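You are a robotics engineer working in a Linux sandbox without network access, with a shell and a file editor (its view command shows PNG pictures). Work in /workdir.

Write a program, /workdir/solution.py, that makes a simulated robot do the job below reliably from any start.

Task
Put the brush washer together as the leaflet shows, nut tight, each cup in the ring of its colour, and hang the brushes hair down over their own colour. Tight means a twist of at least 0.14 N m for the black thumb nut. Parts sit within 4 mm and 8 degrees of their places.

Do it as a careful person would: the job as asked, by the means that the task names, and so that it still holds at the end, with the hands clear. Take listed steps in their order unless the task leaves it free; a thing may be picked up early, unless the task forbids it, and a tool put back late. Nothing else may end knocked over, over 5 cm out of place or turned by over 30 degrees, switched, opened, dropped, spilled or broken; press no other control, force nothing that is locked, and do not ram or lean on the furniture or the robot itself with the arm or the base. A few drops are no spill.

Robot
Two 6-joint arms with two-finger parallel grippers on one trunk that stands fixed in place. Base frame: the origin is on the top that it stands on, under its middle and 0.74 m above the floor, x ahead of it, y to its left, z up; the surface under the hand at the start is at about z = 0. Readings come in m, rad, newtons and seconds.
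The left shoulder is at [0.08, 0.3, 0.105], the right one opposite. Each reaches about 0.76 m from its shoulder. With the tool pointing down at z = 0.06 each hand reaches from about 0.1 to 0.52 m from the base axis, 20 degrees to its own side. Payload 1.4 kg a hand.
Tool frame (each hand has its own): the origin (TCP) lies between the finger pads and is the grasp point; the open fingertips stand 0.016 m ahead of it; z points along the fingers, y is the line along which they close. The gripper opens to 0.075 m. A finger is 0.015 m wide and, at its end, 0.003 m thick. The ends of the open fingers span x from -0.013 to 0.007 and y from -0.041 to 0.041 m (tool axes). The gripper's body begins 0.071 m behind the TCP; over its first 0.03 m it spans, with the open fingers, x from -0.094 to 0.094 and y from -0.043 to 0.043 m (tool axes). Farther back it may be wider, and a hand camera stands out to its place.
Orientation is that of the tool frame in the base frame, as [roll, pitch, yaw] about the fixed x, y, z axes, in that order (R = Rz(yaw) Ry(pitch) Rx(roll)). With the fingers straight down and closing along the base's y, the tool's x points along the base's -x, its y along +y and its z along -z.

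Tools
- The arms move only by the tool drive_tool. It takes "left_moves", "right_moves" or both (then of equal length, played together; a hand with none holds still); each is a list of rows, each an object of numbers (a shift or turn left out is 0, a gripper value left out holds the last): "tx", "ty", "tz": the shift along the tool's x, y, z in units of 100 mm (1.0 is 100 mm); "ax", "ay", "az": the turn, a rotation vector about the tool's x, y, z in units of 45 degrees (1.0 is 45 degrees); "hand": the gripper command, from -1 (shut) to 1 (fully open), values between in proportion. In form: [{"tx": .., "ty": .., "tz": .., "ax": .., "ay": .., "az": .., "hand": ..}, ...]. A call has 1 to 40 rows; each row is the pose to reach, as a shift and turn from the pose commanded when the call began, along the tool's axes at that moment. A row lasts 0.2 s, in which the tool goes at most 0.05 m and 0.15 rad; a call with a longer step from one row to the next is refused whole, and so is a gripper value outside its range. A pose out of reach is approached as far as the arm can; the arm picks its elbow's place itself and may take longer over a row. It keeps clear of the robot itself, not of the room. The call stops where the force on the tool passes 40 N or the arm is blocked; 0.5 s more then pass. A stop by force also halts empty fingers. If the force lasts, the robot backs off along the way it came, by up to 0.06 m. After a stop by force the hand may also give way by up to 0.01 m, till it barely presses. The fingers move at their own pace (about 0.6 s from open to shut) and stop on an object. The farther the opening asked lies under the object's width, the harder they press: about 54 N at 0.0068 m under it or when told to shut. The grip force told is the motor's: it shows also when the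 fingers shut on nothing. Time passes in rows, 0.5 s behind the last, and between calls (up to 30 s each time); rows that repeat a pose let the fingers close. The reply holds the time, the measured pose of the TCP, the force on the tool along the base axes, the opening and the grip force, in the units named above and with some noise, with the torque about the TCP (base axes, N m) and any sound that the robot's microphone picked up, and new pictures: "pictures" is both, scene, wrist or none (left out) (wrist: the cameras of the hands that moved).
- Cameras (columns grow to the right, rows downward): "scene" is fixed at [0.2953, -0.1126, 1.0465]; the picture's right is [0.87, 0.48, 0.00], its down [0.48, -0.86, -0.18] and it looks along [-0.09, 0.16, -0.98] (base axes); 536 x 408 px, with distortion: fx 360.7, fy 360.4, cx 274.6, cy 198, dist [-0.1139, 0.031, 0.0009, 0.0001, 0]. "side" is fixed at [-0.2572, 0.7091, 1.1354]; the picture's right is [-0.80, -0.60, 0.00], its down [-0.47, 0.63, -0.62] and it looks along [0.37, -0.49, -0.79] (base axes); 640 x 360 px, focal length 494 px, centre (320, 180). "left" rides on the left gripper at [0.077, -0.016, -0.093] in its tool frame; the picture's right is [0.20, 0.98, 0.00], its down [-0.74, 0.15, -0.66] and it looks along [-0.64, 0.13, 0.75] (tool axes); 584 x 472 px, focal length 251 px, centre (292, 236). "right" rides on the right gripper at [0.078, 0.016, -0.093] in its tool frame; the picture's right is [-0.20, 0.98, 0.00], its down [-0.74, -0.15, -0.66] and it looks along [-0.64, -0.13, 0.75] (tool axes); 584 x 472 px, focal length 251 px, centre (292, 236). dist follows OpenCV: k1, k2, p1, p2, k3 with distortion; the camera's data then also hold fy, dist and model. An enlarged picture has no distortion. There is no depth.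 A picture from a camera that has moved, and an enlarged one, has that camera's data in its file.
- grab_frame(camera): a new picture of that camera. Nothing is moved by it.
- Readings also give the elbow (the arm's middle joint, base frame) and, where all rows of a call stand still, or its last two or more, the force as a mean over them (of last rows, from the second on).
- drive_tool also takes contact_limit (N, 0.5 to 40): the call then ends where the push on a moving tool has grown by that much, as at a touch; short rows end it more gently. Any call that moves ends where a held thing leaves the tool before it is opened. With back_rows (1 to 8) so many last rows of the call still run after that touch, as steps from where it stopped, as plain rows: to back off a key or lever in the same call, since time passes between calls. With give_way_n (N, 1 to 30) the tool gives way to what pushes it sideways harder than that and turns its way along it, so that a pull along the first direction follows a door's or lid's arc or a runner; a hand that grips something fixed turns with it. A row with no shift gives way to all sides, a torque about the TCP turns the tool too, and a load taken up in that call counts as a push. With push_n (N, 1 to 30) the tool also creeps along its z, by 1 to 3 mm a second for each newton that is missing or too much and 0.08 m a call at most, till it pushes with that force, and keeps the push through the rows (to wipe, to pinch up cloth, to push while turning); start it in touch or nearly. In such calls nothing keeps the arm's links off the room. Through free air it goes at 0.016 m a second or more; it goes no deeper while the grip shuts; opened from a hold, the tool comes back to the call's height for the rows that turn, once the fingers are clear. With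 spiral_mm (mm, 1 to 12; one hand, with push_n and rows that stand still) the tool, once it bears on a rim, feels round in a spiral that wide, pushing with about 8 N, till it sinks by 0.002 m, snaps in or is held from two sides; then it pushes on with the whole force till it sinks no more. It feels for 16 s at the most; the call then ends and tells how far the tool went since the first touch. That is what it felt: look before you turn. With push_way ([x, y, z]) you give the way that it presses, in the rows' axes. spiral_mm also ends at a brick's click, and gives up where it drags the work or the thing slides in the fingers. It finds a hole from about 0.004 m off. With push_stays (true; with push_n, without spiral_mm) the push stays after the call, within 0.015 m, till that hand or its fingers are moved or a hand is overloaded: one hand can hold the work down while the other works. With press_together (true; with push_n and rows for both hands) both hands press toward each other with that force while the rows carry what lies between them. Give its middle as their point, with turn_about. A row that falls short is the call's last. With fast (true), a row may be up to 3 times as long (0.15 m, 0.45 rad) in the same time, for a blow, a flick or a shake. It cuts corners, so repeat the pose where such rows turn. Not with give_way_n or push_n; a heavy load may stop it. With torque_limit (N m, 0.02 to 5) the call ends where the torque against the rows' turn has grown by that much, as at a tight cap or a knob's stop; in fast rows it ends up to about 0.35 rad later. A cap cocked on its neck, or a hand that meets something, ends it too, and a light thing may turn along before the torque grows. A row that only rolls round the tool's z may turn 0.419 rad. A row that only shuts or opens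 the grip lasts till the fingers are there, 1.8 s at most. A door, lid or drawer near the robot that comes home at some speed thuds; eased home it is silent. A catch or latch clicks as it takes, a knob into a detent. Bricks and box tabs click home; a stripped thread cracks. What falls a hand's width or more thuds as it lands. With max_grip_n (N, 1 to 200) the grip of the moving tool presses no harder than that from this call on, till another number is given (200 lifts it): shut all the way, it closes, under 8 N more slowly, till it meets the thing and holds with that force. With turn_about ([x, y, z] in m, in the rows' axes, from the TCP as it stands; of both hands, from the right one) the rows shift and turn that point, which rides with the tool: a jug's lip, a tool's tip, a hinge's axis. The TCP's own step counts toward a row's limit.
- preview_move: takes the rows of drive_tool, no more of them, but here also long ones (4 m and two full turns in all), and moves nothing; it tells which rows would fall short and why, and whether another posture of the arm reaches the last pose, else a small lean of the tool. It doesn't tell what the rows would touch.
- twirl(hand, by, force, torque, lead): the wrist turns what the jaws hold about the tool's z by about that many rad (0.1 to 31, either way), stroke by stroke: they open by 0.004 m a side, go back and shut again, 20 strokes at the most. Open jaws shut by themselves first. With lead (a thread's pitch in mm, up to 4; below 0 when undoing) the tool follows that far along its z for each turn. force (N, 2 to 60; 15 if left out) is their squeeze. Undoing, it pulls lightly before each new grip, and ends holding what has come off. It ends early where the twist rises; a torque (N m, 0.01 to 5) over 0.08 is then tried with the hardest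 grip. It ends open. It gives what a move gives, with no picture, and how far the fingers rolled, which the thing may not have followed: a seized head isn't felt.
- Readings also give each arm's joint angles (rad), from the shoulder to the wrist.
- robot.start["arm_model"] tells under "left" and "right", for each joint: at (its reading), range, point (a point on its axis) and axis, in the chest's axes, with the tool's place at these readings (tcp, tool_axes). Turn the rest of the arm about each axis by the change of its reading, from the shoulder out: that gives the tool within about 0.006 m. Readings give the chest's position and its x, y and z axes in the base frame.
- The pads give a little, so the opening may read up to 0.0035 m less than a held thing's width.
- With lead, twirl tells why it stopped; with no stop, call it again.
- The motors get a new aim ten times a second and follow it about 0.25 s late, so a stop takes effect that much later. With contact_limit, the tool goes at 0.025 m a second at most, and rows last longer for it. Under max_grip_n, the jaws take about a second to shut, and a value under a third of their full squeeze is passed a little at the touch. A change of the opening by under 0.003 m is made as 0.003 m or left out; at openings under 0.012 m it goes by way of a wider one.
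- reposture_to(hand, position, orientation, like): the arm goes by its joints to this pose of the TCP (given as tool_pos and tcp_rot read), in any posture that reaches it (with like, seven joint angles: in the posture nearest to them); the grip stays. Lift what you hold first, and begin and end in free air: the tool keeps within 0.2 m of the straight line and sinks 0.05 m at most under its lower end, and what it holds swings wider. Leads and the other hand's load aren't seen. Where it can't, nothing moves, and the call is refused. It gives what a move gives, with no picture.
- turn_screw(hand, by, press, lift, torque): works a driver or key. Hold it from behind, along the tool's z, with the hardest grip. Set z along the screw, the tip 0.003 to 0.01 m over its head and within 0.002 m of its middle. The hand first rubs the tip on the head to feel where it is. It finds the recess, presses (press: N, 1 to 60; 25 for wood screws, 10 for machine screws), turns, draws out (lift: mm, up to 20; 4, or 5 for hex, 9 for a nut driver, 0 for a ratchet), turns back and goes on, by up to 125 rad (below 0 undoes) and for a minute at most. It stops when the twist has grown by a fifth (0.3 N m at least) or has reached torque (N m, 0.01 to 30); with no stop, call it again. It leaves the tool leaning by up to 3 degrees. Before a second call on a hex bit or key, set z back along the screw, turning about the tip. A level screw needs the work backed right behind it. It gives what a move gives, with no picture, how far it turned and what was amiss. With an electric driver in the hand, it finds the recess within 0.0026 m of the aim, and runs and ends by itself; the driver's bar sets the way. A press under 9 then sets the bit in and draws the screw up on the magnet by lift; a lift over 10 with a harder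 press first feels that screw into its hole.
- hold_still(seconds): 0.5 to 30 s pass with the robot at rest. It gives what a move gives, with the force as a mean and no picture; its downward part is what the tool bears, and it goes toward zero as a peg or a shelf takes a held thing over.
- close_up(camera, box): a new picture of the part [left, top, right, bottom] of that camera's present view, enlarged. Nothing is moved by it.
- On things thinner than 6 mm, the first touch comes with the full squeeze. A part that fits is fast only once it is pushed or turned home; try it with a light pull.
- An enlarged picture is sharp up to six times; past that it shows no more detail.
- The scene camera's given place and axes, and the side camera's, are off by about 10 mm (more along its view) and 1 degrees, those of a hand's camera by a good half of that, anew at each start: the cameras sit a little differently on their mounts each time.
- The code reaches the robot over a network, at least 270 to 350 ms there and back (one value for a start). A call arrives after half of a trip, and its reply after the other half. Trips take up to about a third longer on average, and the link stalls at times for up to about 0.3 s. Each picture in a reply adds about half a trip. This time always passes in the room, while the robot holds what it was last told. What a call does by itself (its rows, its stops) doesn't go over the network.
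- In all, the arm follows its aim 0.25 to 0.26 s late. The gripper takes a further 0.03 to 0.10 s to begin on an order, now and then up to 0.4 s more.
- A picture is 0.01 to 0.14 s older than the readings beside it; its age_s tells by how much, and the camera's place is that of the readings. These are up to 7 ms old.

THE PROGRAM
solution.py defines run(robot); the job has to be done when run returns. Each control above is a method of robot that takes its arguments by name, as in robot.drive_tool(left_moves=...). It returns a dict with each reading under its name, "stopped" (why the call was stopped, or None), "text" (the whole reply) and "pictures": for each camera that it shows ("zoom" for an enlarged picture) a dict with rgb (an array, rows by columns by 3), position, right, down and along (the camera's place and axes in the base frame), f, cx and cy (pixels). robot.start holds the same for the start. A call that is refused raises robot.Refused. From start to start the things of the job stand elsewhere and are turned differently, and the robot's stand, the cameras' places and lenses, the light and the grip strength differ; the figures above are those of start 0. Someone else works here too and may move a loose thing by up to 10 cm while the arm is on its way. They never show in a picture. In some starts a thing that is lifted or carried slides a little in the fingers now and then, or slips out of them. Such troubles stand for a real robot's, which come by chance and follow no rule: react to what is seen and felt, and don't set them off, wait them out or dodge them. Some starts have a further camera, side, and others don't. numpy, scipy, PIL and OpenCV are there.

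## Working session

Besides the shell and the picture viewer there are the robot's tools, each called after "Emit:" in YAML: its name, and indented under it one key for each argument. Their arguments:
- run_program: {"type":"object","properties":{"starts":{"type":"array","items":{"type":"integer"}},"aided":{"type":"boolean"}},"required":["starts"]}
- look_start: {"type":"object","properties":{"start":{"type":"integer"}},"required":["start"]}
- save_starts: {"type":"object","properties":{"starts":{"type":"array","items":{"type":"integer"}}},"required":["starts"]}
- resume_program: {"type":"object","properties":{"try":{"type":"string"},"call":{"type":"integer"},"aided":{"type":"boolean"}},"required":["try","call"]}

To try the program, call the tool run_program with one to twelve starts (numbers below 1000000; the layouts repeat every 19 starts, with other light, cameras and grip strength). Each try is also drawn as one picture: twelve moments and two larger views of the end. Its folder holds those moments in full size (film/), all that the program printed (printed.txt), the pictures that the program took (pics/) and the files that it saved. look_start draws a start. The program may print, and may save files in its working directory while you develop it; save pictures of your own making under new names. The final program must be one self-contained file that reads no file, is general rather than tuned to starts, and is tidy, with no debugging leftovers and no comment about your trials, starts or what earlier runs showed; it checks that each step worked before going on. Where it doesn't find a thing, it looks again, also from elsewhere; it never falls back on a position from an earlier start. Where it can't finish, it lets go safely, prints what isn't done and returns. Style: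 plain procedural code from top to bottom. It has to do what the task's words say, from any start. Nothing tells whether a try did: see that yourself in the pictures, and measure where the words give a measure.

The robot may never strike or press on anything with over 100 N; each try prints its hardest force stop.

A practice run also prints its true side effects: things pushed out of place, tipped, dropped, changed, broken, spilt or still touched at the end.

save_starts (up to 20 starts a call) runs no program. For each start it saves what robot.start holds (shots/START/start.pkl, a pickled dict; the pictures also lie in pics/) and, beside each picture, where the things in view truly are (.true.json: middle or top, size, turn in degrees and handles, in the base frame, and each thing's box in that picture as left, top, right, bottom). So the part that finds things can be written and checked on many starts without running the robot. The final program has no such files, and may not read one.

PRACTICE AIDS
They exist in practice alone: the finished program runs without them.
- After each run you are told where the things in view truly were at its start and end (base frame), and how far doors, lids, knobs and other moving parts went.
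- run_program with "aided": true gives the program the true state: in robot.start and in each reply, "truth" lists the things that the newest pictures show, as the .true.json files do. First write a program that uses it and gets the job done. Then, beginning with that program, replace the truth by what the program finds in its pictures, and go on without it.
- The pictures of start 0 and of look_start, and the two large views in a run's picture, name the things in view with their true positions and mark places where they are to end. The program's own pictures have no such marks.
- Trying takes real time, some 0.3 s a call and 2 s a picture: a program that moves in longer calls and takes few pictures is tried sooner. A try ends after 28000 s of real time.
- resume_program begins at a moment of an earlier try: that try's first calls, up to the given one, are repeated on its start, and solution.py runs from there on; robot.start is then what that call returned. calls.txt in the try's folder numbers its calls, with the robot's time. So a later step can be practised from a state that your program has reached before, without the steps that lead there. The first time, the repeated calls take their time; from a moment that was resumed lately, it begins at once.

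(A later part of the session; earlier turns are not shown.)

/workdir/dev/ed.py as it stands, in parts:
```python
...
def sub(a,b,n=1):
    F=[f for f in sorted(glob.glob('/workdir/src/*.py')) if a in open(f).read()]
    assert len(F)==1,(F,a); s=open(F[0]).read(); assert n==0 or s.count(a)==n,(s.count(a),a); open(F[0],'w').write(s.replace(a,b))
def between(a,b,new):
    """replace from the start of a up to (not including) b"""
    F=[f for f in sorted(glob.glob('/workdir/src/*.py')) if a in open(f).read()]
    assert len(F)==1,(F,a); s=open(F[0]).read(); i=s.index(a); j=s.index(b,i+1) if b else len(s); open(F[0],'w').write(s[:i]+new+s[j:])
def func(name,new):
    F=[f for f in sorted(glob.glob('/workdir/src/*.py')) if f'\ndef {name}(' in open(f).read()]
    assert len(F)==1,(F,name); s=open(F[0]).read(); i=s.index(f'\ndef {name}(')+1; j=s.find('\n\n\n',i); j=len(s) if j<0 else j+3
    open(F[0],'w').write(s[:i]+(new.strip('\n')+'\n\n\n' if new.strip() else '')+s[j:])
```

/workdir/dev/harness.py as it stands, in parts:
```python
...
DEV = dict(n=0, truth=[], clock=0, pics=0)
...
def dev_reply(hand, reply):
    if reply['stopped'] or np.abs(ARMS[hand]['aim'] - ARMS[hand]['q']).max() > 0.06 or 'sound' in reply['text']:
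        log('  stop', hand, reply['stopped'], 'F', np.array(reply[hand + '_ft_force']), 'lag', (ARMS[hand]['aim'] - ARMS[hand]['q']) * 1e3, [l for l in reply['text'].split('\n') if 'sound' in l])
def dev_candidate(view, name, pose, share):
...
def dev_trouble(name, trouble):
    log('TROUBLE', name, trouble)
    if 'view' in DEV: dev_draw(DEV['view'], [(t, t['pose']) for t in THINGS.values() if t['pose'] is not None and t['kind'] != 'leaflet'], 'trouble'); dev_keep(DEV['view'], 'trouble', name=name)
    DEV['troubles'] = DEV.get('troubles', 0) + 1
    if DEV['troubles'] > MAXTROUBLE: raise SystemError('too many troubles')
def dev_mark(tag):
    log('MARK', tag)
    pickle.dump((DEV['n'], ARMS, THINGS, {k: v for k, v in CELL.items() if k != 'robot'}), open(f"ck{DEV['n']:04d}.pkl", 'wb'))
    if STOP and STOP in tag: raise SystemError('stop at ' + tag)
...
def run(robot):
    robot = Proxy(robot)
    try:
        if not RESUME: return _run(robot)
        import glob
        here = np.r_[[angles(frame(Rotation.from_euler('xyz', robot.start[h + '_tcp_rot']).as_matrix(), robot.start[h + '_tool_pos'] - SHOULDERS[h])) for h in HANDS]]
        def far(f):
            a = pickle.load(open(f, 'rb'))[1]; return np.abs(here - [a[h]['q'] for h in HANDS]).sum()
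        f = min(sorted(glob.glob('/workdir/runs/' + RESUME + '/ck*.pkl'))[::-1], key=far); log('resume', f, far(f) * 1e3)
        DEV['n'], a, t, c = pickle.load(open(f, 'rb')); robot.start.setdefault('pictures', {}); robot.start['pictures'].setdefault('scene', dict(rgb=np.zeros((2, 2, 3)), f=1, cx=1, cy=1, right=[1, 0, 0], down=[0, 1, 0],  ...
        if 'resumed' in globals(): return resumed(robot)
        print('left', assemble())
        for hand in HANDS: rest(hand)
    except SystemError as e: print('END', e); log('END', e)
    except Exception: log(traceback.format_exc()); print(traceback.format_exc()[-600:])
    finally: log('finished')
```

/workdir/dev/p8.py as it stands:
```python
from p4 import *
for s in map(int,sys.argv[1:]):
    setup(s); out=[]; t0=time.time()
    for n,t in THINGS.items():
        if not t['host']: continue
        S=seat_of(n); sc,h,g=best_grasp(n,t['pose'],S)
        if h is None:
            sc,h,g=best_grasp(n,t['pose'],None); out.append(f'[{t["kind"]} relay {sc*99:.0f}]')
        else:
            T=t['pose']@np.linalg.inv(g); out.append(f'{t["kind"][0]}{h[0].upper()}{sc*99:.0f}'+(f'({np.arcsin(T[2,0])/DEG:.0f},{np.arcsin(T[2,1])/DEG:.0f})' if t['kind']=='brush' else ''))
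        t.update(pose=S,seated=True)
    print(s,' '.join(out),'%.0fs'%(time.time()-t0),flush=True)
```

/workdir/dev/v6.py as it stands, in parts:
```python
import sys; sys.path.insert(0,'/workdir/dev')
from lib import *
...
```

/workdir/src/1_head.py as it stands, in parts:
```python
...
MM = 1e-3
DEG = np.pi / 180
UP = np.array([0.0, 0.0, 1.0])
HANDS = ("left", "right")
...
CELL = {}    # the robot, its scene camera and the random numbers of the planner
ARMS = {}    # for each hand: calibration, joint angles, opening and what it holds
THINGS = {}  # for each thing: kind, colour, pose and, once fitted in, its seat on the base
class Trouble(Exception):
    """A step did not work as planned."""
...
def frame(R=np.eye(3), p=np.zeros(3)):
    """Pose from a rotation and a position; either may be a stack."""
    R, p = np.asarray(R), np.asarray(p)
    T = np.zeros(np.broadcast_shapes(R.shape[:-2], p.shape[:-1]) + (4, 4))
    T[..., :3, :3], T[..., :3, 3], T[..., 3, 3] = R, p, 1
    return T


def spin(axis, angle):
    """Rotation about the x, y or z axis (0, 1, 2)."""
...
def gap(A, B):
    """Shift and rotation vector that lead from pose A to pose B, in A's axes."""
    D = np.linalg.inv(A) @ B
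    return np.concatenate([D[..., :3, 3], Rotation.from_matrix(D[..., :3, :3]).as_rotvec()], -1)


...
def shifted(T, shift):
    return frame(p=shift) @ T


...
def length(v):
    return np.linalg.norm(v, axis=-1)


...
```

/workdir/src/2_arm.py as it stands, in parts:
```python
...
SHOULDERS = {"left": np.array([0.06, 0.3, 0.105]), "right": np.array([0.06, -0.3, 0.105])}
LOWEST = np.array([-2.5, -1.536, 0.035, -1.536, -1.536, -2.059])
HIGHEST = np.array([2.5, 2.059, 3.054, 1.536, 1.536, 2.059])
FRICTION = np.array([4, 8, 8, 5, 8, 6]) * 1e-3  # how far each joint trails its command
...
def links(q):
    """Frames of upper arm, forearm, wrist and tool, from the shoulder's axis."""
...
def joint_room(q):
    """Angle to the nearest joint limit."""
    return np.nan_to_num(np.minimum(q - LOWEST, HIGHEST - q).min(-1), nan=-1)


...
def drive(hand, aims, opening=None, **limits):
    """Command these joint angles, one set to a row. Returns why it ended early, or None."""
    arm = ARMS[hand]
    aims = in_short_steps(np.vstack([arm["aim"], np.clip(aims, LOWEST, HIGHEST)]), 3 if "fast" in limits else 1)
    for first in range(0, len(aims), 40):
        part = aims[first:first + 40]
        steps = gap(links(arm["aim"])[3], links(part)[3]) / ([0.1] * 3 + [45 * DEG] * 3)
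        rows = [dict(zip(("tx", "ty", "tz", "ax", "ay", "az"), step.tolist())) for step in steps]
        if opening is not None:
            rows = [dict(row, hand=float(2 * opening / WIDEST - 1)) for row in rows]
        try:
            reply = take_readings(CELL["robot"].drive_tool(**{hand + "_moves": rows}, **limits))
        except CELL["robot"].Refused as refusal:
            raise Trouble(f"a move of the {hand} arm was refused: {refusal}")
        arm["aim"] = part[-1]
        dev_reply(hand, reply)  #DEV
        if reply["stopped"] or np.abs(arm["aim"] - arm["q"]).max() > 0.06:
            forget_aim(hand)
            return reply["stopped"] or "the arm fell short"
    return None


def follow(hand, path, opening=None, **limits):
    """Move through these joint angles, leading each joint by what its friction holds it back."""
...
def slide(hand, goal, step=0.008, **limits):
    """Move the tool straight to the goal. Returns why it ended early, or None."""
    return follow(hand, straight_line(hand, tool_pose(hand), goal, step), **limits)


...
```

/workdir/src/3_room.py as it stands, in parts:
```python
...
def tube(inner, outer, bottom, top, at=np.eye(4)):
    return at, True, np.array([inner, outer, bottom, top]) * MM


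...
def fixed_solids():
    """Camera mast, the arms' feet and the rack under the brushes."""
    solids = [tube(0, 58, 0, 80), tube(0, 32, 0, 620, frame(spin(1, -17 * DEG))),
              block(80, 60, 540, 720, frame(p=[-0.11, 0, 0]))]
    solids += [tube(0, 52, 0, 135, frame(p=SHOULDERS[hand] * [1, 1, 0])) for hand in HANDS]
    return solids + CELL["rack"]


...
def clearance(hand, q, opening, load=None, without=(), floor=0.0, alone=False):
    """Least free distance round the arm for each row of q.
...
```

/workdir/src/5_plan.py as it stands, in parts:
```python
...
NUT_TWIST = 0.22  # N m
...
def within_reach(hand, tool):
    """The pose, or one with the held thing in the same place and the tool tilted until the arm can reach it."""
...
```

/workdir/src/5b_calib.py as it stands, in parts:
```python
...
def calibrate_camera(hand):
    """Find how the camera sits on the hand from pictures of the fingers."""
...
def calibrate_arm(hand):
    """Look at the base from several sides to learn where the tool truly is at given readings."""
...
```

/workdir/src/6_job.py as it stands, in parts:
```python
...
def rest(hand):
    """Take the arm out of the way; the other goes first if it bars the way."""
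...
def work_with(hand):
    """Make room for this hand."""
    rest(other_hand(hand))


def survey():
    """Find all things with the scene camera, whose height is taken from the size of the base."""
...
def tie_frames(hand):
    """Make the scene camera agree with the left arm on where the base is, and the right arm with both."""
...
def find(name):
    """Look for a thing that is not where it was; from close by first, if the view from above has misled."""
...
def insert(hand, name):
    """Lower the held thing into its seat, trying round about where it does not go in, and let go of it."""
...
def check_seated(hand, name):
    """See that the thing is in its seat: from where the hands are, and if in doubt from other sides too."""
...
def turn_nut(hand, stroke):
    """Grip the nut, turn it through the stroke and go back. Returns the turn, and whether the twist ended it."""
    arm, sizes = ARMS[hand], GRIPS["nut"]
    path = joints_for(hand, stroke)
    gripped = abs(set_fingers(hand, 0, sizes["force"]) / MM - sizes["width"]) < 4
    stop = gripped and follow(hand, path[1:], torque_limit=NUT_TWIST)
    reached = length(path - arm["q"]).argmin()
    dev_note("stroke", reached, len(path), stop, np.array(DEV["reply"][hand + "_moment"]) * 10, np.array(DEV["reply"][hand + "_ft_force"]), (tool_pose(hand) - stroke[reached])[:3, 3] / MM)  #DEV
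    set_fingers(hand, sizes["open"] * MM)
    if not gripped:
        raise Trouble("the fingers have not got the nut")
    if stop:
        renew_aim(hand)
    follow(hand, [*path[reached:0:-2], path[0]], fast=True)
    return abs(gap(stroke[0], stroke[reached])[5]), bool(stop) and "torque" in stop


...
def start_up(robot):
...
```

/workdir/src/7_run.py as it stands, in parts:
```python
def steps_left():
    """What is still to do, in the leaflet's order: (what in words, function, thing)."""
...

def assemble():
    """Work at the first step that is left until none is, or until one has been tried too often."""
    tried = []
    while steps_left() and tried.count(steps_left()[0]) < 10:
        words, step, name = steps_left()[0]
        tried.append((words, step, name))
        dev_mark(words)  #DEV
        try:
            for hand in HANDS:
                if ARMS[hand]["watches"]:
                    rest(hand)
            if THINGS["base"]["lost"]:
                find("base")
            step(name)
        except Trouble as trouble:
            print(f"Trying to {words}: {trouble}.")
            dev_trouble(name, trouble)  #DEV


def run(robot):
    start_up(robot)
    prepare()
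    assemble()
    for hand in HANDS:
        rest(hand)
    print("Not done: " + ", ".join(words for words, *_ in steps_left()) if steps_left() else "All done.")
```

```bash
cd /workdir/dev; export OMP_NUM_THREADS=1; cat > /tmp/e.py <<'E'
import sys; sys.path.insert(0,'/workdir/dev')
from ed import *
sub('''tube(0, 32, 0, 620, frame(spin(1, -17 * DEG)))''','''tube(0, 42, 0, 620, frame(spin(1, -17 * DEG)))''')
sub('''tube(0, 52, 0, 135, frame(p=SHOULDERS''','''tube(0, 72, 0, 150, frame(p=SHOULDERS''')
sub('''HIGHEST = np.array([2.5, 2.059, 3.054,''','''HIGHEST = np.array([2.5, 2.059, 2.85,''')
sub('''        if reply["stopped"] or np.abs(arm["aim"] - arm["q"]).max() > 0.06:
''','''        behind = gap(links(arm["q"])[3], links(arm["aim"])[3])
        if reply["stopped"] or "out of reach" in reply["text"] or length(behind[:3]) > 0.03 or length(behind[3:]) > 0.08:
''')
between('def run(robot):',None,'''def attempt(words, step, *arguments):
    """Do a step, and say so if it does not work. Returns whether it did."""
    try:
        step(*arguments)
        return True
    except Trouble as trouble:
        print(f"Trying to {words}: {trouble}.")
        dev_trouble(arguments[-1] if arguments else "", trouble)  #DEV
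        return False


def take_step(step, name):
    for hand in HANDS:
        if ARMS[hand]["watches"]:
            rest(hand)
    if THINGS["base"]["lost"]:
        find("base")
    step(name)


def assemble():
    """Work at the first step that is left until none is, or until one has been tried too often."""
    tried = []
    while steps_left() and tried.count(steps_left()[0]) < 12:
        words, step, name = steps_left()[0]
        tried.append((words, step, name))
        dev_mark(words)  #DEV
        attempt(words, take_step, step, name)


def clear_hands():
    """Put down what is still held, and take the arms out of the way."""
    for hand in HANDS * 3:
        if ARMS[hand]["holds"]:
            attempt("put down what is held", lay_down, hand, ARMS[hand]["holds"])
    for hand in HANDS * 2:
        attempt(f"rest the {hand} arm", rest, hand)


def run(robot):
    start_up(robot)
    if any(attempt("get to know the table", prepare) for _ in range(3)):
        assemble()
    clear_hands()
    print("Not done: " + ", ".join(words for words, *_ in steps_left()) if steps_left() else "All done.")
''')
s=open('/workdir/src/7_run.py').read(); i=s.index('def assemble():'); j=s.index('def attempt(')
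open('/workdir/src/7_run.py','w').write(s[:i]+s[j:])
func('prepare','''
def calibrate(hand):
    work_with(hand)
    if THINGS["base"]["pose"] is None or THINGS["base"]["lost"]:
        find("base")
    THINGS["base"]["lost"] = True
    calibrate_camera(hand)
    calibrate_arm(hand)
    THINGS["base"]["lost"] = False


def prepare():
    survey()
    for hand in HANDS:
        if not any(attempt(f"calibrate the {hand} arm", calibrate, hand) for _ in range(4)):
            raise Trouble(f"the {hand} arm is not calibrated")
        tie_frames(hand)
''')
sub('''    stop = gripped and follow(hand, path[1:], torque_limit=NUT_TWIST)
''','''    stop = gripped and follow(hand, path[1:], torque_limit=NUT_TWIST)
''')
sub('''    if not gripped:
        raise Trouble("the fingers have not got the nut")
''','''    if not gripped:
        slide(hand, within_reach(hand, shifted(stroke[0], 0.04 * UP)))
        check_seated(hand, "nut")
        raise Trouble("the fingers have not got the nut")
''')
E
python3 /tmp/e.py; sed -i "s/        print('left', assemble())/        assemble(); print('left', [s[0] for s in steps_left()])/; s/        for hand in HANDS: rest(hand)/        clear_hands()/" harness.py; sed -i "s/if reply\['stopped'\] or np.abs(ARMS\[hand\]\['aim'\] - ARMS\[hand\]\['q'\]).max() > 0.06 or 'sound' in reply\['text'\]:/if reply['stopped'] or np.abs(ARMS[hand]['aim'] - ARMS[hand]['q']).max() > 0.06 or 'sound' in reply['text'] or 'out of reach' in reply['text']:/; s/if 'sound' in l\])/if 'sound' in l or 'out of reach' in l])/" harness.py
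cat > /tmp/a.py <<'E'
import sys; sys.path.insert(0,'/workdir/dev')
from g9 import *
for n in list(THINGS):
    THINGS[n]['pose']=None
CELL['rack']=[]
for X in (Q,FREE):
    c=clearance('left',X,.075,alone=True); c[joint_room(X)<0]=-1; print(np.percentile(c/MM,[50,75,90,95,99,100]))
E
timeout 100 python3 /tmp/a.py; cat ../src/7_run.py | head -20; timeout 450 python3 p8.py 0 1 2 3 4 5 6 7 8 9 10 11 12 13 14 15 16 17 18 | sed 's/post relay/PR/; s/brush relay/BR/' | cut -c1-175
```

```text
Counter({"row N: the arm would meet the robot's body": 280, 'every row is in reach': 49, 'row N: joint N at its end ': 1})
275 1890
[-14.19  -7.72  -0.36   2.93   8.32  14.7 ]
[11.83 30.   30.   30.   30.   30.  ]
def steps_left():
    """What is still to do, in the leaflet's order: (what in words, function, thing)."""
    steps = []
    for name, thing in THINGS.items():
        if thing["host"] and not thing["seated"]:
            steps.append((f"fit in the {name}", fit_in, name))
        if name == "nut" and not CELL["tight"]:
            steps.append(("tighten the nut", tighten, name))
    return steps


def attempt(words, step, *arguments):
    """Do a step, and say so if it does not work. Returns whether it did."""
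    try:
        step(*arguments)
        return True
    except Trouble as trouble:
        print(f"Trying to {words}: {trouble}.")
        dev_trouble(arguments[-1] if arguments else "", trouble)  #DEV
        return False
0 cR87 cR87 cR95 gL95 gL82 gR87 pL35 hL91 nL62 bL81(-30,-0) bL90(-15,0) bL92(-15,0) bL89(-15,0) bL74(-30,-0) bL92(-15,0) 3s
1 cL91 cR87 cL99 gL95 gL91 gR91 pL2 hL91 nL60 bL81(-30,0) bL91(-15,-0) bL92(-15,-0) bL90(-15,-0) bL79(-30,0) bL82(-20,-0) 4s
2 cL93 cL82 cL99 gL82 gL90 gR87 [PR 31] hL87 nL60 [BR 40] bL75(-15,-0) bL44(-14,24) bL44(-14,-24) [brush relay 62] bL18(-8,-36) 3s
3 cL95 cL99 cL99 gL91 gL84 gL87 pL34 hL82 nL58 bL78(30,0) bL80(10,-0) bL86(-15,0) bL75(-30,-0) bL85(-25,-0) bL93(-15,0) 4s
4 cL99 cR99 cR99 gR87 gR87 gR10 pR36 hL91 nR60 bL52(-24,12) bL2(-4,-36) bL94(-15,-0) [BR 59] bL80(-30,0) bL32(-14,24) 4s
5 cR99 cR99 cL99 gL95 gR87 gR95 pR18 hL91 nL7 bR15(-5,-24) bL28(-9,-24) bL94(-15,-0) bL5(-4,-36) bL43(-23,24) [BR 68] 4s
6 cL93 cR82 cL99 gL95 gR82 gL95 [PR 31] hL82 nL62 bL80(-30,-0) bL90(-15,0) bL94(-15,0) bL91(-15,0) bL80(-30,-0) bL92(-15,0) 4s
7 cL99 cL96 cL99 gL91 gL82 gR82 [PR 31] hL75 nL62 bL13(-16,-36) bL85(-20,0) [BR 70] bL85(-25,0) bL0(-12,-36) bL89(-15,0) 3s
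8 cL99 cR93 cR99 gL90 gR87 gR91 [PR 31] hL82 nL62 bR37(-9,-24) bL90(-20,-0) bL91(-15,-0) bL92(-15,-0) bR49(-5,-24) bL70(-15,-12) 4s
9 cR91 cR93 cR95 gR87 gL95 gR95 pR35 hL82 nR60 bL80(-35,-0) bL85(-25,0) bL89(-15,-0) bL88(-15,-0) bL81(-30,0) bL94(-15,-0) 4s
10 cL99 cL82 cL99 gL91 [grid relay 8] gR91 [PR 31] hL91 nL62 bL67(-25,-0) bL88(-15,0) bL92(-15,0) bL92(-15,0) bL78(-30,-0) bL88(-15,0) 3s
11 cL93 cR87 cR99 gR87 gL87 gR91 [PR 31] hL82 nR58 bL54(-29,12) bL72(-15,-12) bL85(-25,-0) bL22(-5,-0) bL81(-30,0) bL34(-18,24) 3s
12 cL87 cR86 cR95 gL82 gL95 gR87 [PR 31] hL91 nL62 bL75(-30,0) bL85(-15,0) bL83(-25,-0) bL92(-15,0) bL81(-30,0) bL91(-15,0) 3s
13 cL99 cR93 cR99 gL87 gR87 gR95 [PR 31] hL91 nL62 bL43(-23,24) bL5(-4,-36) bL94(-15,-0) [BR 58] bL80(-30,0) bL24(-9,24) 3s
14 cL87 cR87 cL99 gL82 gR82 gR91 [PR 31] hL87 nL62 bR20(-4,-36) bL91(-15,-0) bL90(-20,-0) bL92(-15,-0) bR39(-5,-24) bL83(-15,-0) 2s
15 cR83 cL99 cL99 gL82 gR82 gR91 [PR 31] hL82 nR58 bL81(-40,0) bL91(-15,-0) bL92(-15,-0) bL86(-15,-0) bL79(-35,-0) bL92(-15,-0) 4s
16 cL99 cL87 cL99 gL91 gL82 gL82 [PR 31] hL91 nR58 bL6(-16,36) bL44(-14,-24) bL89(-15,0) bL13(-8,-36) bL50(-24,12) bR2(-4,-36) 3s
17 cL82 cR87 cL99 gL82 gL91 gR91 pL0 hL87 nR58 bL81(-30,0) bL85(-25,-0) bL94(-15,-0) bL88(-15,-0) bL76(-30,0) bL89(-15,-0) 2s
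18 cL93 cL87 cL99 gL95 gL91 gR82 pL36 hL91 nL62 bL71(-35,0) bL83(5,-0) bL14(-12,-36) bL89(-20,0) bL42(-23,-24) bL92(-15,0) 3s
```

Emit:
run_program:
  starts: [1,2,4,5,6,7,10,11]
  aided: true

```text
start 1: the program ran to its end; ended at 1370 s after 548 calls; force stops 0; side effects: none; picture: runs/026_start1/film.png
truly, at the start (base frame, m): brush washer base middle [0.29, 0.099, 0.018], turned -94.0 degrees; blue rinsing cup middle [0.316, -0.062, 0.023], turned -96.0 degrees; rinsing grid middle [0.104, -0.088, 0.027], turned -24.0 degrees; blue ringed brush middle [0.309, 0.304, 0.022], turned -99.0 degrees; blue ringed brush middle [0.323, 0.396, 0.022], turned -99.0 degrees; red rinsing cup middle [0.393, -0.068, 0.023], turned -90.0 degrees; rinsing grid middle [0.232, -0.087, 0.027], turned 57.0 degrees; red ringed brush middle [0.299, 0.243, 0.022], turned -99.0 degrees; red ringed brush middle [0.318, 0.366, 0.022], turned -99.0 degrees; yellow rinsing cup middle [0.102, 0.072, 0.023], turned -96.0 degrees; rinsing grid middle [0.4, -0.187, 0.027], turned -147.0 degrees; yellow ringed brush middle [0.304, 0.274, 0.022], turned -99.0 degrees; yellow ringed brush middle [0.313, 0.335, 0.022], turned -99.0 degrees; hexagonal post middle [0.427, 0.115, 0.008], turned 91.0 degrees; three-armed hanger middle [0.503, 0.334, 0.01], turned 95.0 degrees; black thumb nut middle [0.444, 0.009, 0.008], turned -129.0 degrees
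truly, at the end (base frame, m): brush washer base middle [0.29, 0.099, 0.018], turned -94.0 degrees; blue rinsing cup middle [0.342, 0.095, 0.035], turned -83.0 degrees; rinsing grid middle [0.26, 0.058, 0.043], turned 92.0 degrees; blue ringed brush middle [0.343, 0.111, 0.129], turned -1.0 degrees; blue ringed brush middle [0.341, 0.081, 0.129], turned 86.0 degrees; red rinsing cup middle [0.267, 0.146, 0.035], turned -124.0 degrees; rinsing grid middle [0.267, 0.147, 0.043], turned 98.0 degrees; red ringed brush middle [0.281, 0.153, 0.129], turned 0.0 degrees; red ringed brush middle [0.254, 0.139, 0.129], turned 98.0 degrees; yellow rinsing cup middle [0.261, 0.057, 0.035], turned -40.0 degrees; rinsing grid middle [0.343, 0.096, 0.043], turned -91.0 degrees; yellow ringed brush middle [0.273, 0.048, 0.129], turned 98.0 degrees; yellow ringed brush middle [0.249, 0.064, 0.129], turned 85.0 degrees; hexagonal post middle [0.29, 0.099, 0.075], turned -94.0 degrees; three-armed hanger middle [0.287, 0.096, 0.116], turned 146.0 degrees; black thumb nut middle [0.29, 0.099, 0.134], turned -165.0 degrees
Trying to fit in the grid for the blue cup: the grid for the blue cup is not where it was.
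Trying to rest the left arm: there is no free way to the pose.
Trying to rest the left arm: there is no free way to the pose.
All done.

start 2: the program ran to its end; ended at 1441 s after 589 calls; force stops 0; side effects: none; picture: runs/026_start2/film.png
truly, at the start (base frame, m): brush washer base middle [0.331, 0.112, 0.018], turned -91.0 degrees; blue rinsing cup middle [0.09, 0.039, 0.023], turned -96.0 degrees; rinsing grid middle [0.208, -0.177, 0.027], turned 0.0 degrees; blue ringed brush middle [0.215, 0.317, 0.022], turned -89.0 degrees; blue ringed brush middle [0.214, 0.41, 0.022], turned -89.0 degrees; red rinsing cup middle [0.391, -0.074, 0.023], turned -22.0 degrees; rinsing grid middle [0.283, -0.078, 0.027], turned -179.0 degrees; red ringed brush middle [0.216, 0.255, 0.022], turned -89.0 degrees; red ringed brush middle [0.214, 0.379, 0.022], turned -89.0 degrees; yellow rinsing cup middle [0.195, -0.034, 0.023], turned -111.0 degrees; rinsing grid middle [0.475, -0.129, 0.027], turned 77.0 degrees; yellow ringed brush middle [0.216, 0.286, 0.022], turned -89.0 degrees; yellow ringed brush middle [0.215, 0.348, 0.022], turned -89.0 degrees; hexagonal post middle [0.482, 0.143, 0.008], turned 99.0 degrees; three-armed hanger middle [0.522, 0.389, 0.01], turned 167.0 degrees; black thumb nut middle [0.326, -0.145, 0.008], turned -120.0 degrees
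truly, at the end (base frame, m): brush washer base middle [0.331, 0.112, 0.018], turned -91.0 degrees; blue rinsing cup middle [0.383, 0.111, 0.035], turned -53.0 degrees; rinsing grid middle [0.384, 0.111, 0.043], turned 0.0 degrees; blue ringed brush middle [0.383, 0.096, 0.129], turned -165.0 degrees; blue ringed brush middle [0.384, 0.126, 0.129], turned -2.0 degrees; red rinsing cup middle [0.306, 0.158, 0.035], turned -22.0 degrees; rinsing grid middle [0.305, 0.068, 0.043], turned -88.0 degrees; red ringed brush middle [0.319, 0.164, 0.129], turned 30.0 degrees; red ringed brush middle [0.293, 0.15, 0.129], turned 57.0 degrees; yellow rinsing cup middle [0.305, 0.067, 0.035], turned -66.0 degrees; rinsing grid middle [0.306, 0.158, 0.043], turned 91.0 degrees; yellow ringed brush middle [0.291, 0.074, 0.129], turned 175.0 degrees; yellow ringed brush middle [0.317, 0.059, 0.129], turned 91.0 degrees; hexagonal post middle [0.331, 0.112, 0.075], turned 29.0 degrees; three-armed hanger middle [0.329, 0.108, 0.116], turned 149.0 degrees; black thumb nut middle [0.331, 0.112, 0.134], turned -135.0 degrees
Trying to fit in the first yellow brush: the fingers have not got the first yellow brush.
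Trying to fit in the first yellow brush: the fingers have not got the first yellow brush.
All done.

start 4: the program ran to its end; ended at 1458 s after 571 calls; force stops 0; side effects: bw blue1 is still touched; picture: runs/026_start4/film.png
truly, at the start (base frame, m): brush washer base middle [0.281, 0.055, 0.018], turned -95.0 degrees; blue rinsing cup middle [0.113, 0.013, 0.023], turned 81.0 degrees; rinsing grid middle [0.436, -0.271, 0.027], turned -43.0 degrees; blue ringed brush middle [0.232, 0.265, 0.022], turned -79.0 degrees; blue ringed brush middle [0.213, 0.356, 0.022], turned -79.0 degrees; red rinsing cup middle [0.369, -0.177, 0.023], turned -93.0 degrees; rinsing grid middle [0.281, -0.134, 0.027], turned 133.0 degrees; red ringed brush middle [0.244, 0.204, 0.022], turned -79.0 degrees; red ringed brush middle [0.22, 0.326, 0.022], turned -79.0 degrees; yellow rinsing cup middle [0.074, -0.085, 0.023], turned 157.0 degrees; rinsing grid middle [0.141, -0.232, 0.027], turned -61.0 degrees; yellow ringed brush middle [0.238, 0.234, 0.022], turned -79.0 degrees; yellow ringed brush middle [0.226, 0.295, 0.022], turned -79.0 degrees; hexagonal post middle [0.423, 0.063, 0.008], turned 102.0 degrees; three-armed hanger middle [0.442, 0.334, 0.01], turned -67.0 degrees; black thumb nut middle [0.455, -0.132, 0.008], turned 108.0 degrees
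truly, at the end (base frame, m): brush washer base middle [0.281, 0.055, 0.018], turned -95.0 degrees; blue rinsing cup middle [0.332, 0.051, 0.035], turned -74.0 degrees; rinsing grid middle [0.332, 0.052, 0.043], turned 72.0 degrees; blue ringed brush middle [0.232, 0.263, 0.022], turned -79.0 degrees; blue ringed brush middle [0.327, 0.031, 0.204], turned -44.0 degrees; red rinsing cup middle [0.226, 0.059, 0.042], turned 125.0 degrees; rinsing grid middle [0.256, 0.103, 0.039], turned 89.0 degrees; red ringed brush middle [0.244, 0.202, 0.022], turned -79.0 degrees; red ringed brush middle [0.22, 0.323, 0.022], turned -79.0 degrees; yellow rinsing cup middle [0.251, 0.012, 0.035], turned -162.0 degrees; rinsing grid middle [0.252, 0.012, 0.043], turned -95.0 degrees; yellow ringed brush middle [0.238, 0.232, 0.022], turned -79.0 degrees; yellow ringed brush middle [0.226, 0.293, 0.022], turned -79.0 degrees; hexagonal post middle [0.28, 0.055, 0.075], turned 82.0 degrees; three-armed hanger middle [0.285, 0.054, 0.116], turned -100.0 degrees; black thumb nut middle [0.28, 0.055, 0.134], turned 100.0 degrees
Trying to fit in the grid for the red cup: the grid for the red cup does not go into its seat.
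Trying to fit in the grid for the red cup: the washer is not where it was.
Trying to fit in the grid for the red cup: the washer is not where it was.
Trying to fit in the grid for the red cup: the grid for the red cup has slipped out of the fingers.
Trying to fit in the first blue brush: the fingers have not got the first blue brush.
Trying to fit in the first blue brush: the fingers have not got the first blue brush.
Trying to fit in the first blue brush: the washer is not where it was.
Trying to fit in the first blue brush: the washer is not where it was.
Trying to fit in the first blue brush: the washer is not where it was.
Trying to fit in the first blue brush: the washer is not where it was.
Trying to fit in the first blue brush: the washer is not where it was.
END too many troubles

start 5: the program ran to its end; ended at 1292 s after 518 calls; force stops 0; side effects: bw red0 is still touched; picture: runs/026_start5/film.png
truly, at the start (base frame, m): brush washer base middle [0.279, 0.049, 0.018], turned -96.0 degrees; blue rinsing cup middle [0.197, -0.138, 0.023], turned -21.0 degrees; rinsing grid middle [0.133, 0.013, 0.027], turned -16.0 degrees; blue ringed brush middle [0.22, 0.253, 0.022], turned -96.0 degrees; blue ringed brush middle [0.229, 0.346, 0.022], turned -96.0 degrees; red rinsing cup middle [0.373, -0.11, 0.023], turned 16.0 degrees; rinsing grid middle [0.289, -0.116, 0.027], turned 122.0 degrees; red ringed brush middle [0.214, 0.191, 0.022], turned -96.0 degrees; red ringed brush middle [0.226, 0.315, 0.022], turned -96.0 degrees; yellow rinsing cup middle [0.126, 0.11, 0.023], turned 113.0 degrees; rinsing grid middle [0.423, -0.205, 0.027], turned 41.0 degrees; yellow ringed brush middle [0.217, 0.222, 0.022], turned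 -96.0 degrees; yellow ringed brush middle [0.223, 0.284, 0.022], turned -96.0 degrees; hexagonal post middle [0.43, 0.1, 0.008], turned 101.0 degrees; three-armed hanger middle [0.471, 0.343, 0.01], turned 63.0 degrees; black thumb nut middle [0.515, 0.214, 0.008], turned -105.0 degrees
truly, at the end (base frame, m): brush washer base middle [0.202, 0.115, 0.018], turned -158.0 degrees; blue rinsing cup middle [0.221, 0.066, 0.035], turned 149.0 degrees; rinsing grid middle [0.221, 0.067, 0.043], turned -28.0 degrees; blue ringed brush middle [0.236, 0.075, 0.13], turned -42.0 degrees; blue ringed brush middle [0.207, 0.064, 0.132], turned -98.0 degrees; red rinsing cup middle [0.233, 0.156, 0.035], turned 130.0 degrees; rinsing grid middle [0.15, 0.124, 0.043], turned 124.0 degrees; red ringed brush middle [0.229, 0.166, 0.126], turned 16.0 degrees; red ringed brush middle [0.25, 0.147, 0.125], turned -101.0 degrees; yellow rinsing cup middle [0.15, 0.122, 0.035], turned 107.0 degrees; rinsing grid middle [0.233, 0.154, 0.043], turned -64.0 degrees; yellow ringed brush middle [0.225, 0.25, 0.022], turned -95.0 degrees; yellow ringed brush middle [0.23, 0.31, 0.022], turned -95.0 degrees; hexagonal post middle [0.203, 0.116, 0.075], turned 22.0 degrees; three-armed hanger middle [0.207, 0.121, 0.116], turned -42.0 degrees; black thumb nut middle [0.204, 0.118, 0.134], turned 154.0 degrees
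Trying to fit in the first yellow brush: the first yellow brush has been moved.
Trying to fit in the first yellow brush: the fingers have not got the first yellow brush.
Trying to fit in the first yellow brush: the right arm was stopped on its way: the arm fell short.
Trying to fit in the first yellow brush: the right arm was stopped on its way: the arm fell short.
Trying to fit in the first yellow brush: the right arm was stopped on its way: the arm fell short.
Trying to fit in the first yellow brush: the right arm was stopped on its way: the arm fell short.
Trying to fit in the first yellow brush: the right arm was stopped on its way: the arm fell short.
Trying to fit in the first yellow brush: the right arm was stopped on its way: the arm fell short.
Trying to fit in the first yellow brush: the right arm was stopped on its way: the arm fell short.
Trying to fit in the first yellow brush: the right arm was stopped on its way: the arm fell short.
Trying to fit in the first yellow brush: the right arm was stopped on its way: the arm fell short.
END too many troubles

start 6: the program ran to its end; ended at 1442 s after 627 calls; force stops 0; side effects: none; picture: runs/026_start6/film.png
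truly, at the start (base frame, m): brush washer base middle [0.337, 0.105, 0.018], turned -85.0 degrees; blue rinsing cup middle [0.322, -0.047, 0.023], turned -116.0 degrees; rinsing grid middle [0.105, 0.032, 0.027], turned -34.0 degrees; blue ringed brush middle [0.298, 0.318, 0.022], turned -94.0 degrees; blue ringed brush middle [0.304, 0.411, 0.022], turned -94.0 degrees; red rinsing cup middle [0.458, -0.11, 0.023], turned 139.0 degrees; rinsing grid middle [0.304, -0.16, 0.027], turned 120.0 degrees; red ringed brush middle [0.294, 0.256, 0.022], turned -94.0 degrees; red ringed brush middle [0.302, 0.38, 0.022], turned -94.0 degrees; yellow rinsing cup middle [0.189, 0.075, 0.023], turned 82.0 degrees; rinsing grid middle [0.184, -0.063, 0.027], turned -26.0 degrees; yellow ringed brush middle [0.296, 0.287, 0.022], turned -94.0 degrees; yellow ringed brush middle [0.3, 0.349, 0.022], turned -94.0 degrees; hexagonal post middle [0.469, 0.121, 0.008], turned 92.0 degrees; three-armed hanger middle [0.571, 0.338, 0.01], turned -51.0 degrees; black thumb nut middle [0.392, -0.037, 0.008], turned 67.0 degrees
truly, at the end (base frame, m): brush washer base middle [0.337, 0.105, 0.018], turned -85.0 degrees; blue rinsing cup middle [0.389, 0.108, 0.035], turned 38.0 degrees; rinsing grid middle [0.315, 0.058, 0.043], turned 89.0 degrees; blue ringed brush middle [0.389, 0.122, 0.129], turned 1.0 degrees; blue ringed brush middle [0.39, 0.094, 0.129], turned 105.0 degrees; red rinsing cup middle [0.308, 0.147, 0.035], turned -144.0 degrees; rinsing grid middle [0.31, 0.147, 0.043], turned 124.0 degrees; red ringed brush middle [0.321, 0.157, 0.129], turned 2.0 degrees; red ringed brush middle [0.296, 0.14, 0.129], turned 104.0 degrees; yellow rinsing cup middle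 [0.315, 0.057, 0.035], turned 146.0 degrees; rinsing grid middle [0.389, 0.109, 0.043], turned 23.0 degrees; yellow ringed brush middle [0.328, 0.052, 0.129], turned 97.0 degrees; yellow ringed brush middle [0.301, 0.065, 0.129], turned 71.0 degrees; hexagonal post middle [0.337, 0.105, 0.075], turned 35.0 degrees; three-armed hanger middle [0.342, 0.105, 0.116], turned -86.0 degrees; black thumb nut middle [0.337, 0.105, 0.134], turned -19.0 degrees
Trying to fit in the second yellow brush: the fingers have not got the second yellow brush.
All done.

start 7: the program ran to its end; ended at 1525 s after 632 calls; force stops 0; side effects: none; picture: runs/026_start7/film.png
truly, at the start (base frame, m): brush washer base middle [0.326, 0.193, 0.018], turned -87.0 degrees; blue rinsing cup middle [0.176, 0.102, 0.023], turned 146.0 degrees; rinsing grid middle [0.267, -0.066, 0.027], turned 8.0 degrees; blue ringed brush middle [0.212, 0.407, 0.022], turned -76.0 degrees; blue ringed brush middle [0.19, 0.497, 0.022], turned -76.0 degrees; red rinsing cup middle [0.355, 0.047, 0.023], turned 70.0 degrees; rinsing grid middle [0.369, -0.07, 0.027], turned 97.0 degrees; red ringed brush middle [0.227, 0.347, 0.022], turned -76.0 degrees; red ringed brush middle [0.198, 0.467, 0.022], turned -76.0 degrees; yellow rinsing cup middle [0.179, 0.0, 0.023], turned 94.0 degrees; rinsing grid middle [0.473, -0.061, 0.027], turned -87.0 degrees; yellow ringed brush middle [0.22, 0.377, 0.022], turned -76.0 degrees; yellow ringed brush middle [0.205, 0.437, 0.022], turned -76.0 degrees; hexagonal post middle [0.479, 0.222, 0.008], turned 112.0 degrees; three-armed hanger middle [0.6, 0.482, 0.01], turned -35.0 degrees; black thumb nut middle [0.467, 0.045, 0.008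], turned -11.0 degrees
truly, at the end (base frame, m): brush washer base middle [0.326, 0.193, 0.018], turned -87.0 degrees; blue rinsing cup middle [0.377, 0.196, 0.035], turned 104.0 degrees; rinsing grid middle [0.302, 0.148, 0.043], turned 101.0 degrees; blue ringed brush middle [0.378, 0.181, 0.129], turned -25.0 degrees; blue ringed brush middle [0.377, 0.211, 0.129], turned 40.0 degrees; red rinsing cup middle [0.297, 0.236, 0.035], turned 28.0 degrees; rinsing grid middle [0.298, 0.237, 0.043], turned 101.0 degrees; red ringed brush middle [0.31, 0.245, 0.129], turned 123.0 degrees; red ringed brush middle [0.285, 0.229, 0.129], turned 33.0 degrees; yellow rinsing cup middle [0.301, 0.147, 0.035], turned 142.0 degrees; rinsing grid middle [0.378, 0.196, 0.043], turned -128.0 degrees; yellow ringed brush middle [0.315, 0.14, 0.129], turned 82.0 degrees; yellow ringed brush middle [0.289, 0.154, 0.129], turned 110.0 degrees; hexagonal post middle [0.325, 0.193, 0.075], turned -87.0 degrees; three-armed hanger middle [0.33, 0.193, 0.116], turned -87.0 degrees; black thumb nut middle [0.325, 0.193, 0.134], turned -24.0 degrees
Trying to fit in the blue cup: the blue cup is not where it was.
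Trying to fit in the second blue brush: the second blue brush is not where it was.
Trying to fit in the first red brush: the fingers have not got the first red brush.
Trying to fit in the first red brush: the fingers have not got the first red brush.
Trying to fit in the first red brush: the fingers have not got the first red brush.
All done.

start 10: the program ran to its end; ended at 495 s after 229 calls; force stops 0; side effects: bw post is still touched; picture: runs/026_start10/film.png
truly, at the start (base frame, m): brush washer base middle [0.329, 0.106, 0.018], turned -88.0 degrees; blue rinsing cup middle [0.18, 0.036, 0.023], turned 179.0 degrees; rinsing grid middle [0.256, -0.047, 0.027], turned 156.0 degrees; blue ringed brush middle [0.283, 0.303, 0.022], turned -87.0 degrees; blue ringed brush middle [0.278, 0.396, 0.022], turned -87.0 degrees; red rinsing cup middle [0.434, -0.04, 0.023], turned 101.0 degrees; rinsing grid middle [0.137, -0.232, 0.027], turned -23.0 degrees; red ringed brush middle [0.287, 0.241, 0.022], turned -87.0 degrees; red ringed brush middle [0.28, 0.365, 0.022], turned -87.0 degrees; yellow rinsing cup middle [0.071, 0.084, 0.023], turned 63.0 degrees; rinsing grid middle [0.341, -0.088, 0.027], turned 53.0 degrees; yellow ringed brush middle [0.285, 0.272, 0.022], turned -87.0 degrees; yellow ringed brush middle [0.281, 0.334, 0.022], turned -87.0 degrees; hexagonal post middle [0.495, 0.159, 0.008], turned 88.0 degrees; three-armed hanger middle [0.51, 0.356, 0.01], turned -163.0 degrees; black thumb nut middle [0.161, 0.182, 0.008], turned 94.0 degrees
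truly, at the end (base frame, m): brush washer base middle [0.329, 0.106, 0.018], turned -88.0 degrees; blue rinsing cup middle [0.381, 0.107, 0.035], turned 46.0 degrees; rinsing grid middle [0.382, 0.106, 0.043], turned 173.0 degrees; blue ringed brush middle [0.283, 0.303, 0.022], turned -87.0 degrees; blue ringed brush middle [0.278, 0.396, 0.022], turned -87.0 degrees; red rinsing cup middle [0.302, 0.151, 0.035], turned 73.0 degrees; rinsing grid middle [0.305, 0.062, 0.043], turned -82.0 degrees; red ringed brush middle [0.287, 0.241, 0.022], turned -87.0 degrees; red ringed brush middle [0.28, 0.365, 0.022], turned -87.0 degrees; yellow rinsing cup middle [0.305, 0.06, 0.035], turned 124.0 degrees; rinsing grid middle [0.302, 0.15, 0.043], turned 54.0 degrees; yellow ringed brush middle [0.285, 0.272, 0.022], turned -87.0 degrees; yellow ringed brush middle [0.281, 0.334, 0.022], turned -87.0 degrees; hexagonal post middle [0.495, 0.161, 0.07], turned 151.0 degrees; three-armed hanger middle [0.51, 0.356, 0.01], turned -163.0 degrees; black thumb nut middle [0.161, 0.182, 0.008], turned 94.0 degrees
Trying to fit in the post: there is no place to lay the post down.
Trying to fit in the post: there is no place to lay the post down.
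Trying to fit in the post: there is no place to lay the post down.
Trying to fit in the post: there is no place to lay the post down.
Trying to fit in the post: there is no place to lay the post down.
Trying to fit in the post: there is no place to lay the post down.
Trying to fit in the post: there is no place to lay the post down.
Trying to fit in the post: there is no place to lay the post down.
Trying to fit in the post: there is no place to lay the post down.
Trying to fit in the post: there is no place to lay the post down.
Trying to fit in the post: there is no place to lay the post down.
END too many troubles

start 11: the program ran to its end; ended at 1391 s after 567 calls; force stops 0; side effects: none; picture: runs/026_start11/film.png
truly, at the start (base frame, m): brush washer base middle [0.253, 0.104, 0.018], turned -88.0 degrees; blue rinsing cup middle [0.307, -0.053, 0.023], turned 82.0 degrees; rinsing grid middle [0.387, -0.095, 0.027], turned 109.0 degrees; blue ringed brush middle [0.267, 0.304, 0.022], turned -77.0 degrees; blue ringed brush middle [0.245, 0.395, 0.022], turned -77.0 degrees; red rinsing cup middle [0.343, -0.183, 0.023], turned 81.0 degrees; rinsing grid middle [0.416, -0.003, 0.027], turned 13.0 degrees; red ringed brush middle [0.281, 0.244, 0.022], turned -77.0 degrees; red ringed brush middle [0.252, 0.365, 0.022], turned -77.0 degrees; yellow rinsing cup middle [0.124, -0.1, 0.023], turned -177.0 degrees; rinsing grid middle [0.472, -0.195, 0.027], turned -150.0 degrees; yellow ringed brush middle [0.274, 0.274, 0.022], turned -77.0 degrees; yellow ringed brush middle [0.259, 0.334, 0.022], turned -77.0 degrees; hexagonal post middle [0.467, 0.139, 0.008], turned 115.0 degrees; three-armed hanger middle [0.559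, 0.394, 0.01], turned -119.0 degrees; black thumb nut middle [0.461, -0.084, 0.008], turned -4.0 degrees
truly, at the end (base frame, m): brush washer base middle [0.253, 0.104, 0.018], turned -88.0 degrees; blue rinsing cup middle [0.304, 0.106, 0.035], turned 101.0 degrees; rinsing grid middle [0.225, 0.147, 0.043], turned 171.0 degrees; blue ringed brush middle [0.305, 0.12, 0.129], turned 0.0 degrees; blue ringed brush middle [0.305, 0.09, 0.129], turned -30.0 degrees; red rinsing cup middle [0.224, 0.148, 0.035], turned 82.0 degrees; rinsing grid middle [0.227, 0.057, 0.043], turned 74.0 degrees; red ringed brush middle [0.213, 0.141, 0.129], turned 87.0 degrees; red ringed brush middle [0.239, 0.156, 0.129], turned 4.0 degrees; yellow rinsing cup middle [0.228, 0.058, 0.035], turned -117.0 degrees; rinsing grid middle [0.304, 0.107, 0.043], turned -133.0 degrees; yellow ringed brush middle [0.241, 0.051, 0.129], turned 92.0 degrees; yellow ringed brush middle [0.215, 0.066, 0.129], turned 104.0 degrees; hexagonal post middle [0.253, 0.104, 0.075], turned 92.0 degrees; three-armed hanger middle [0.258, 0.104, 0.116], turned -89.0 degrees; black thumb nut middle [0.253, 0.104, 0.134], turned 146.0 degrees
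All done.
```

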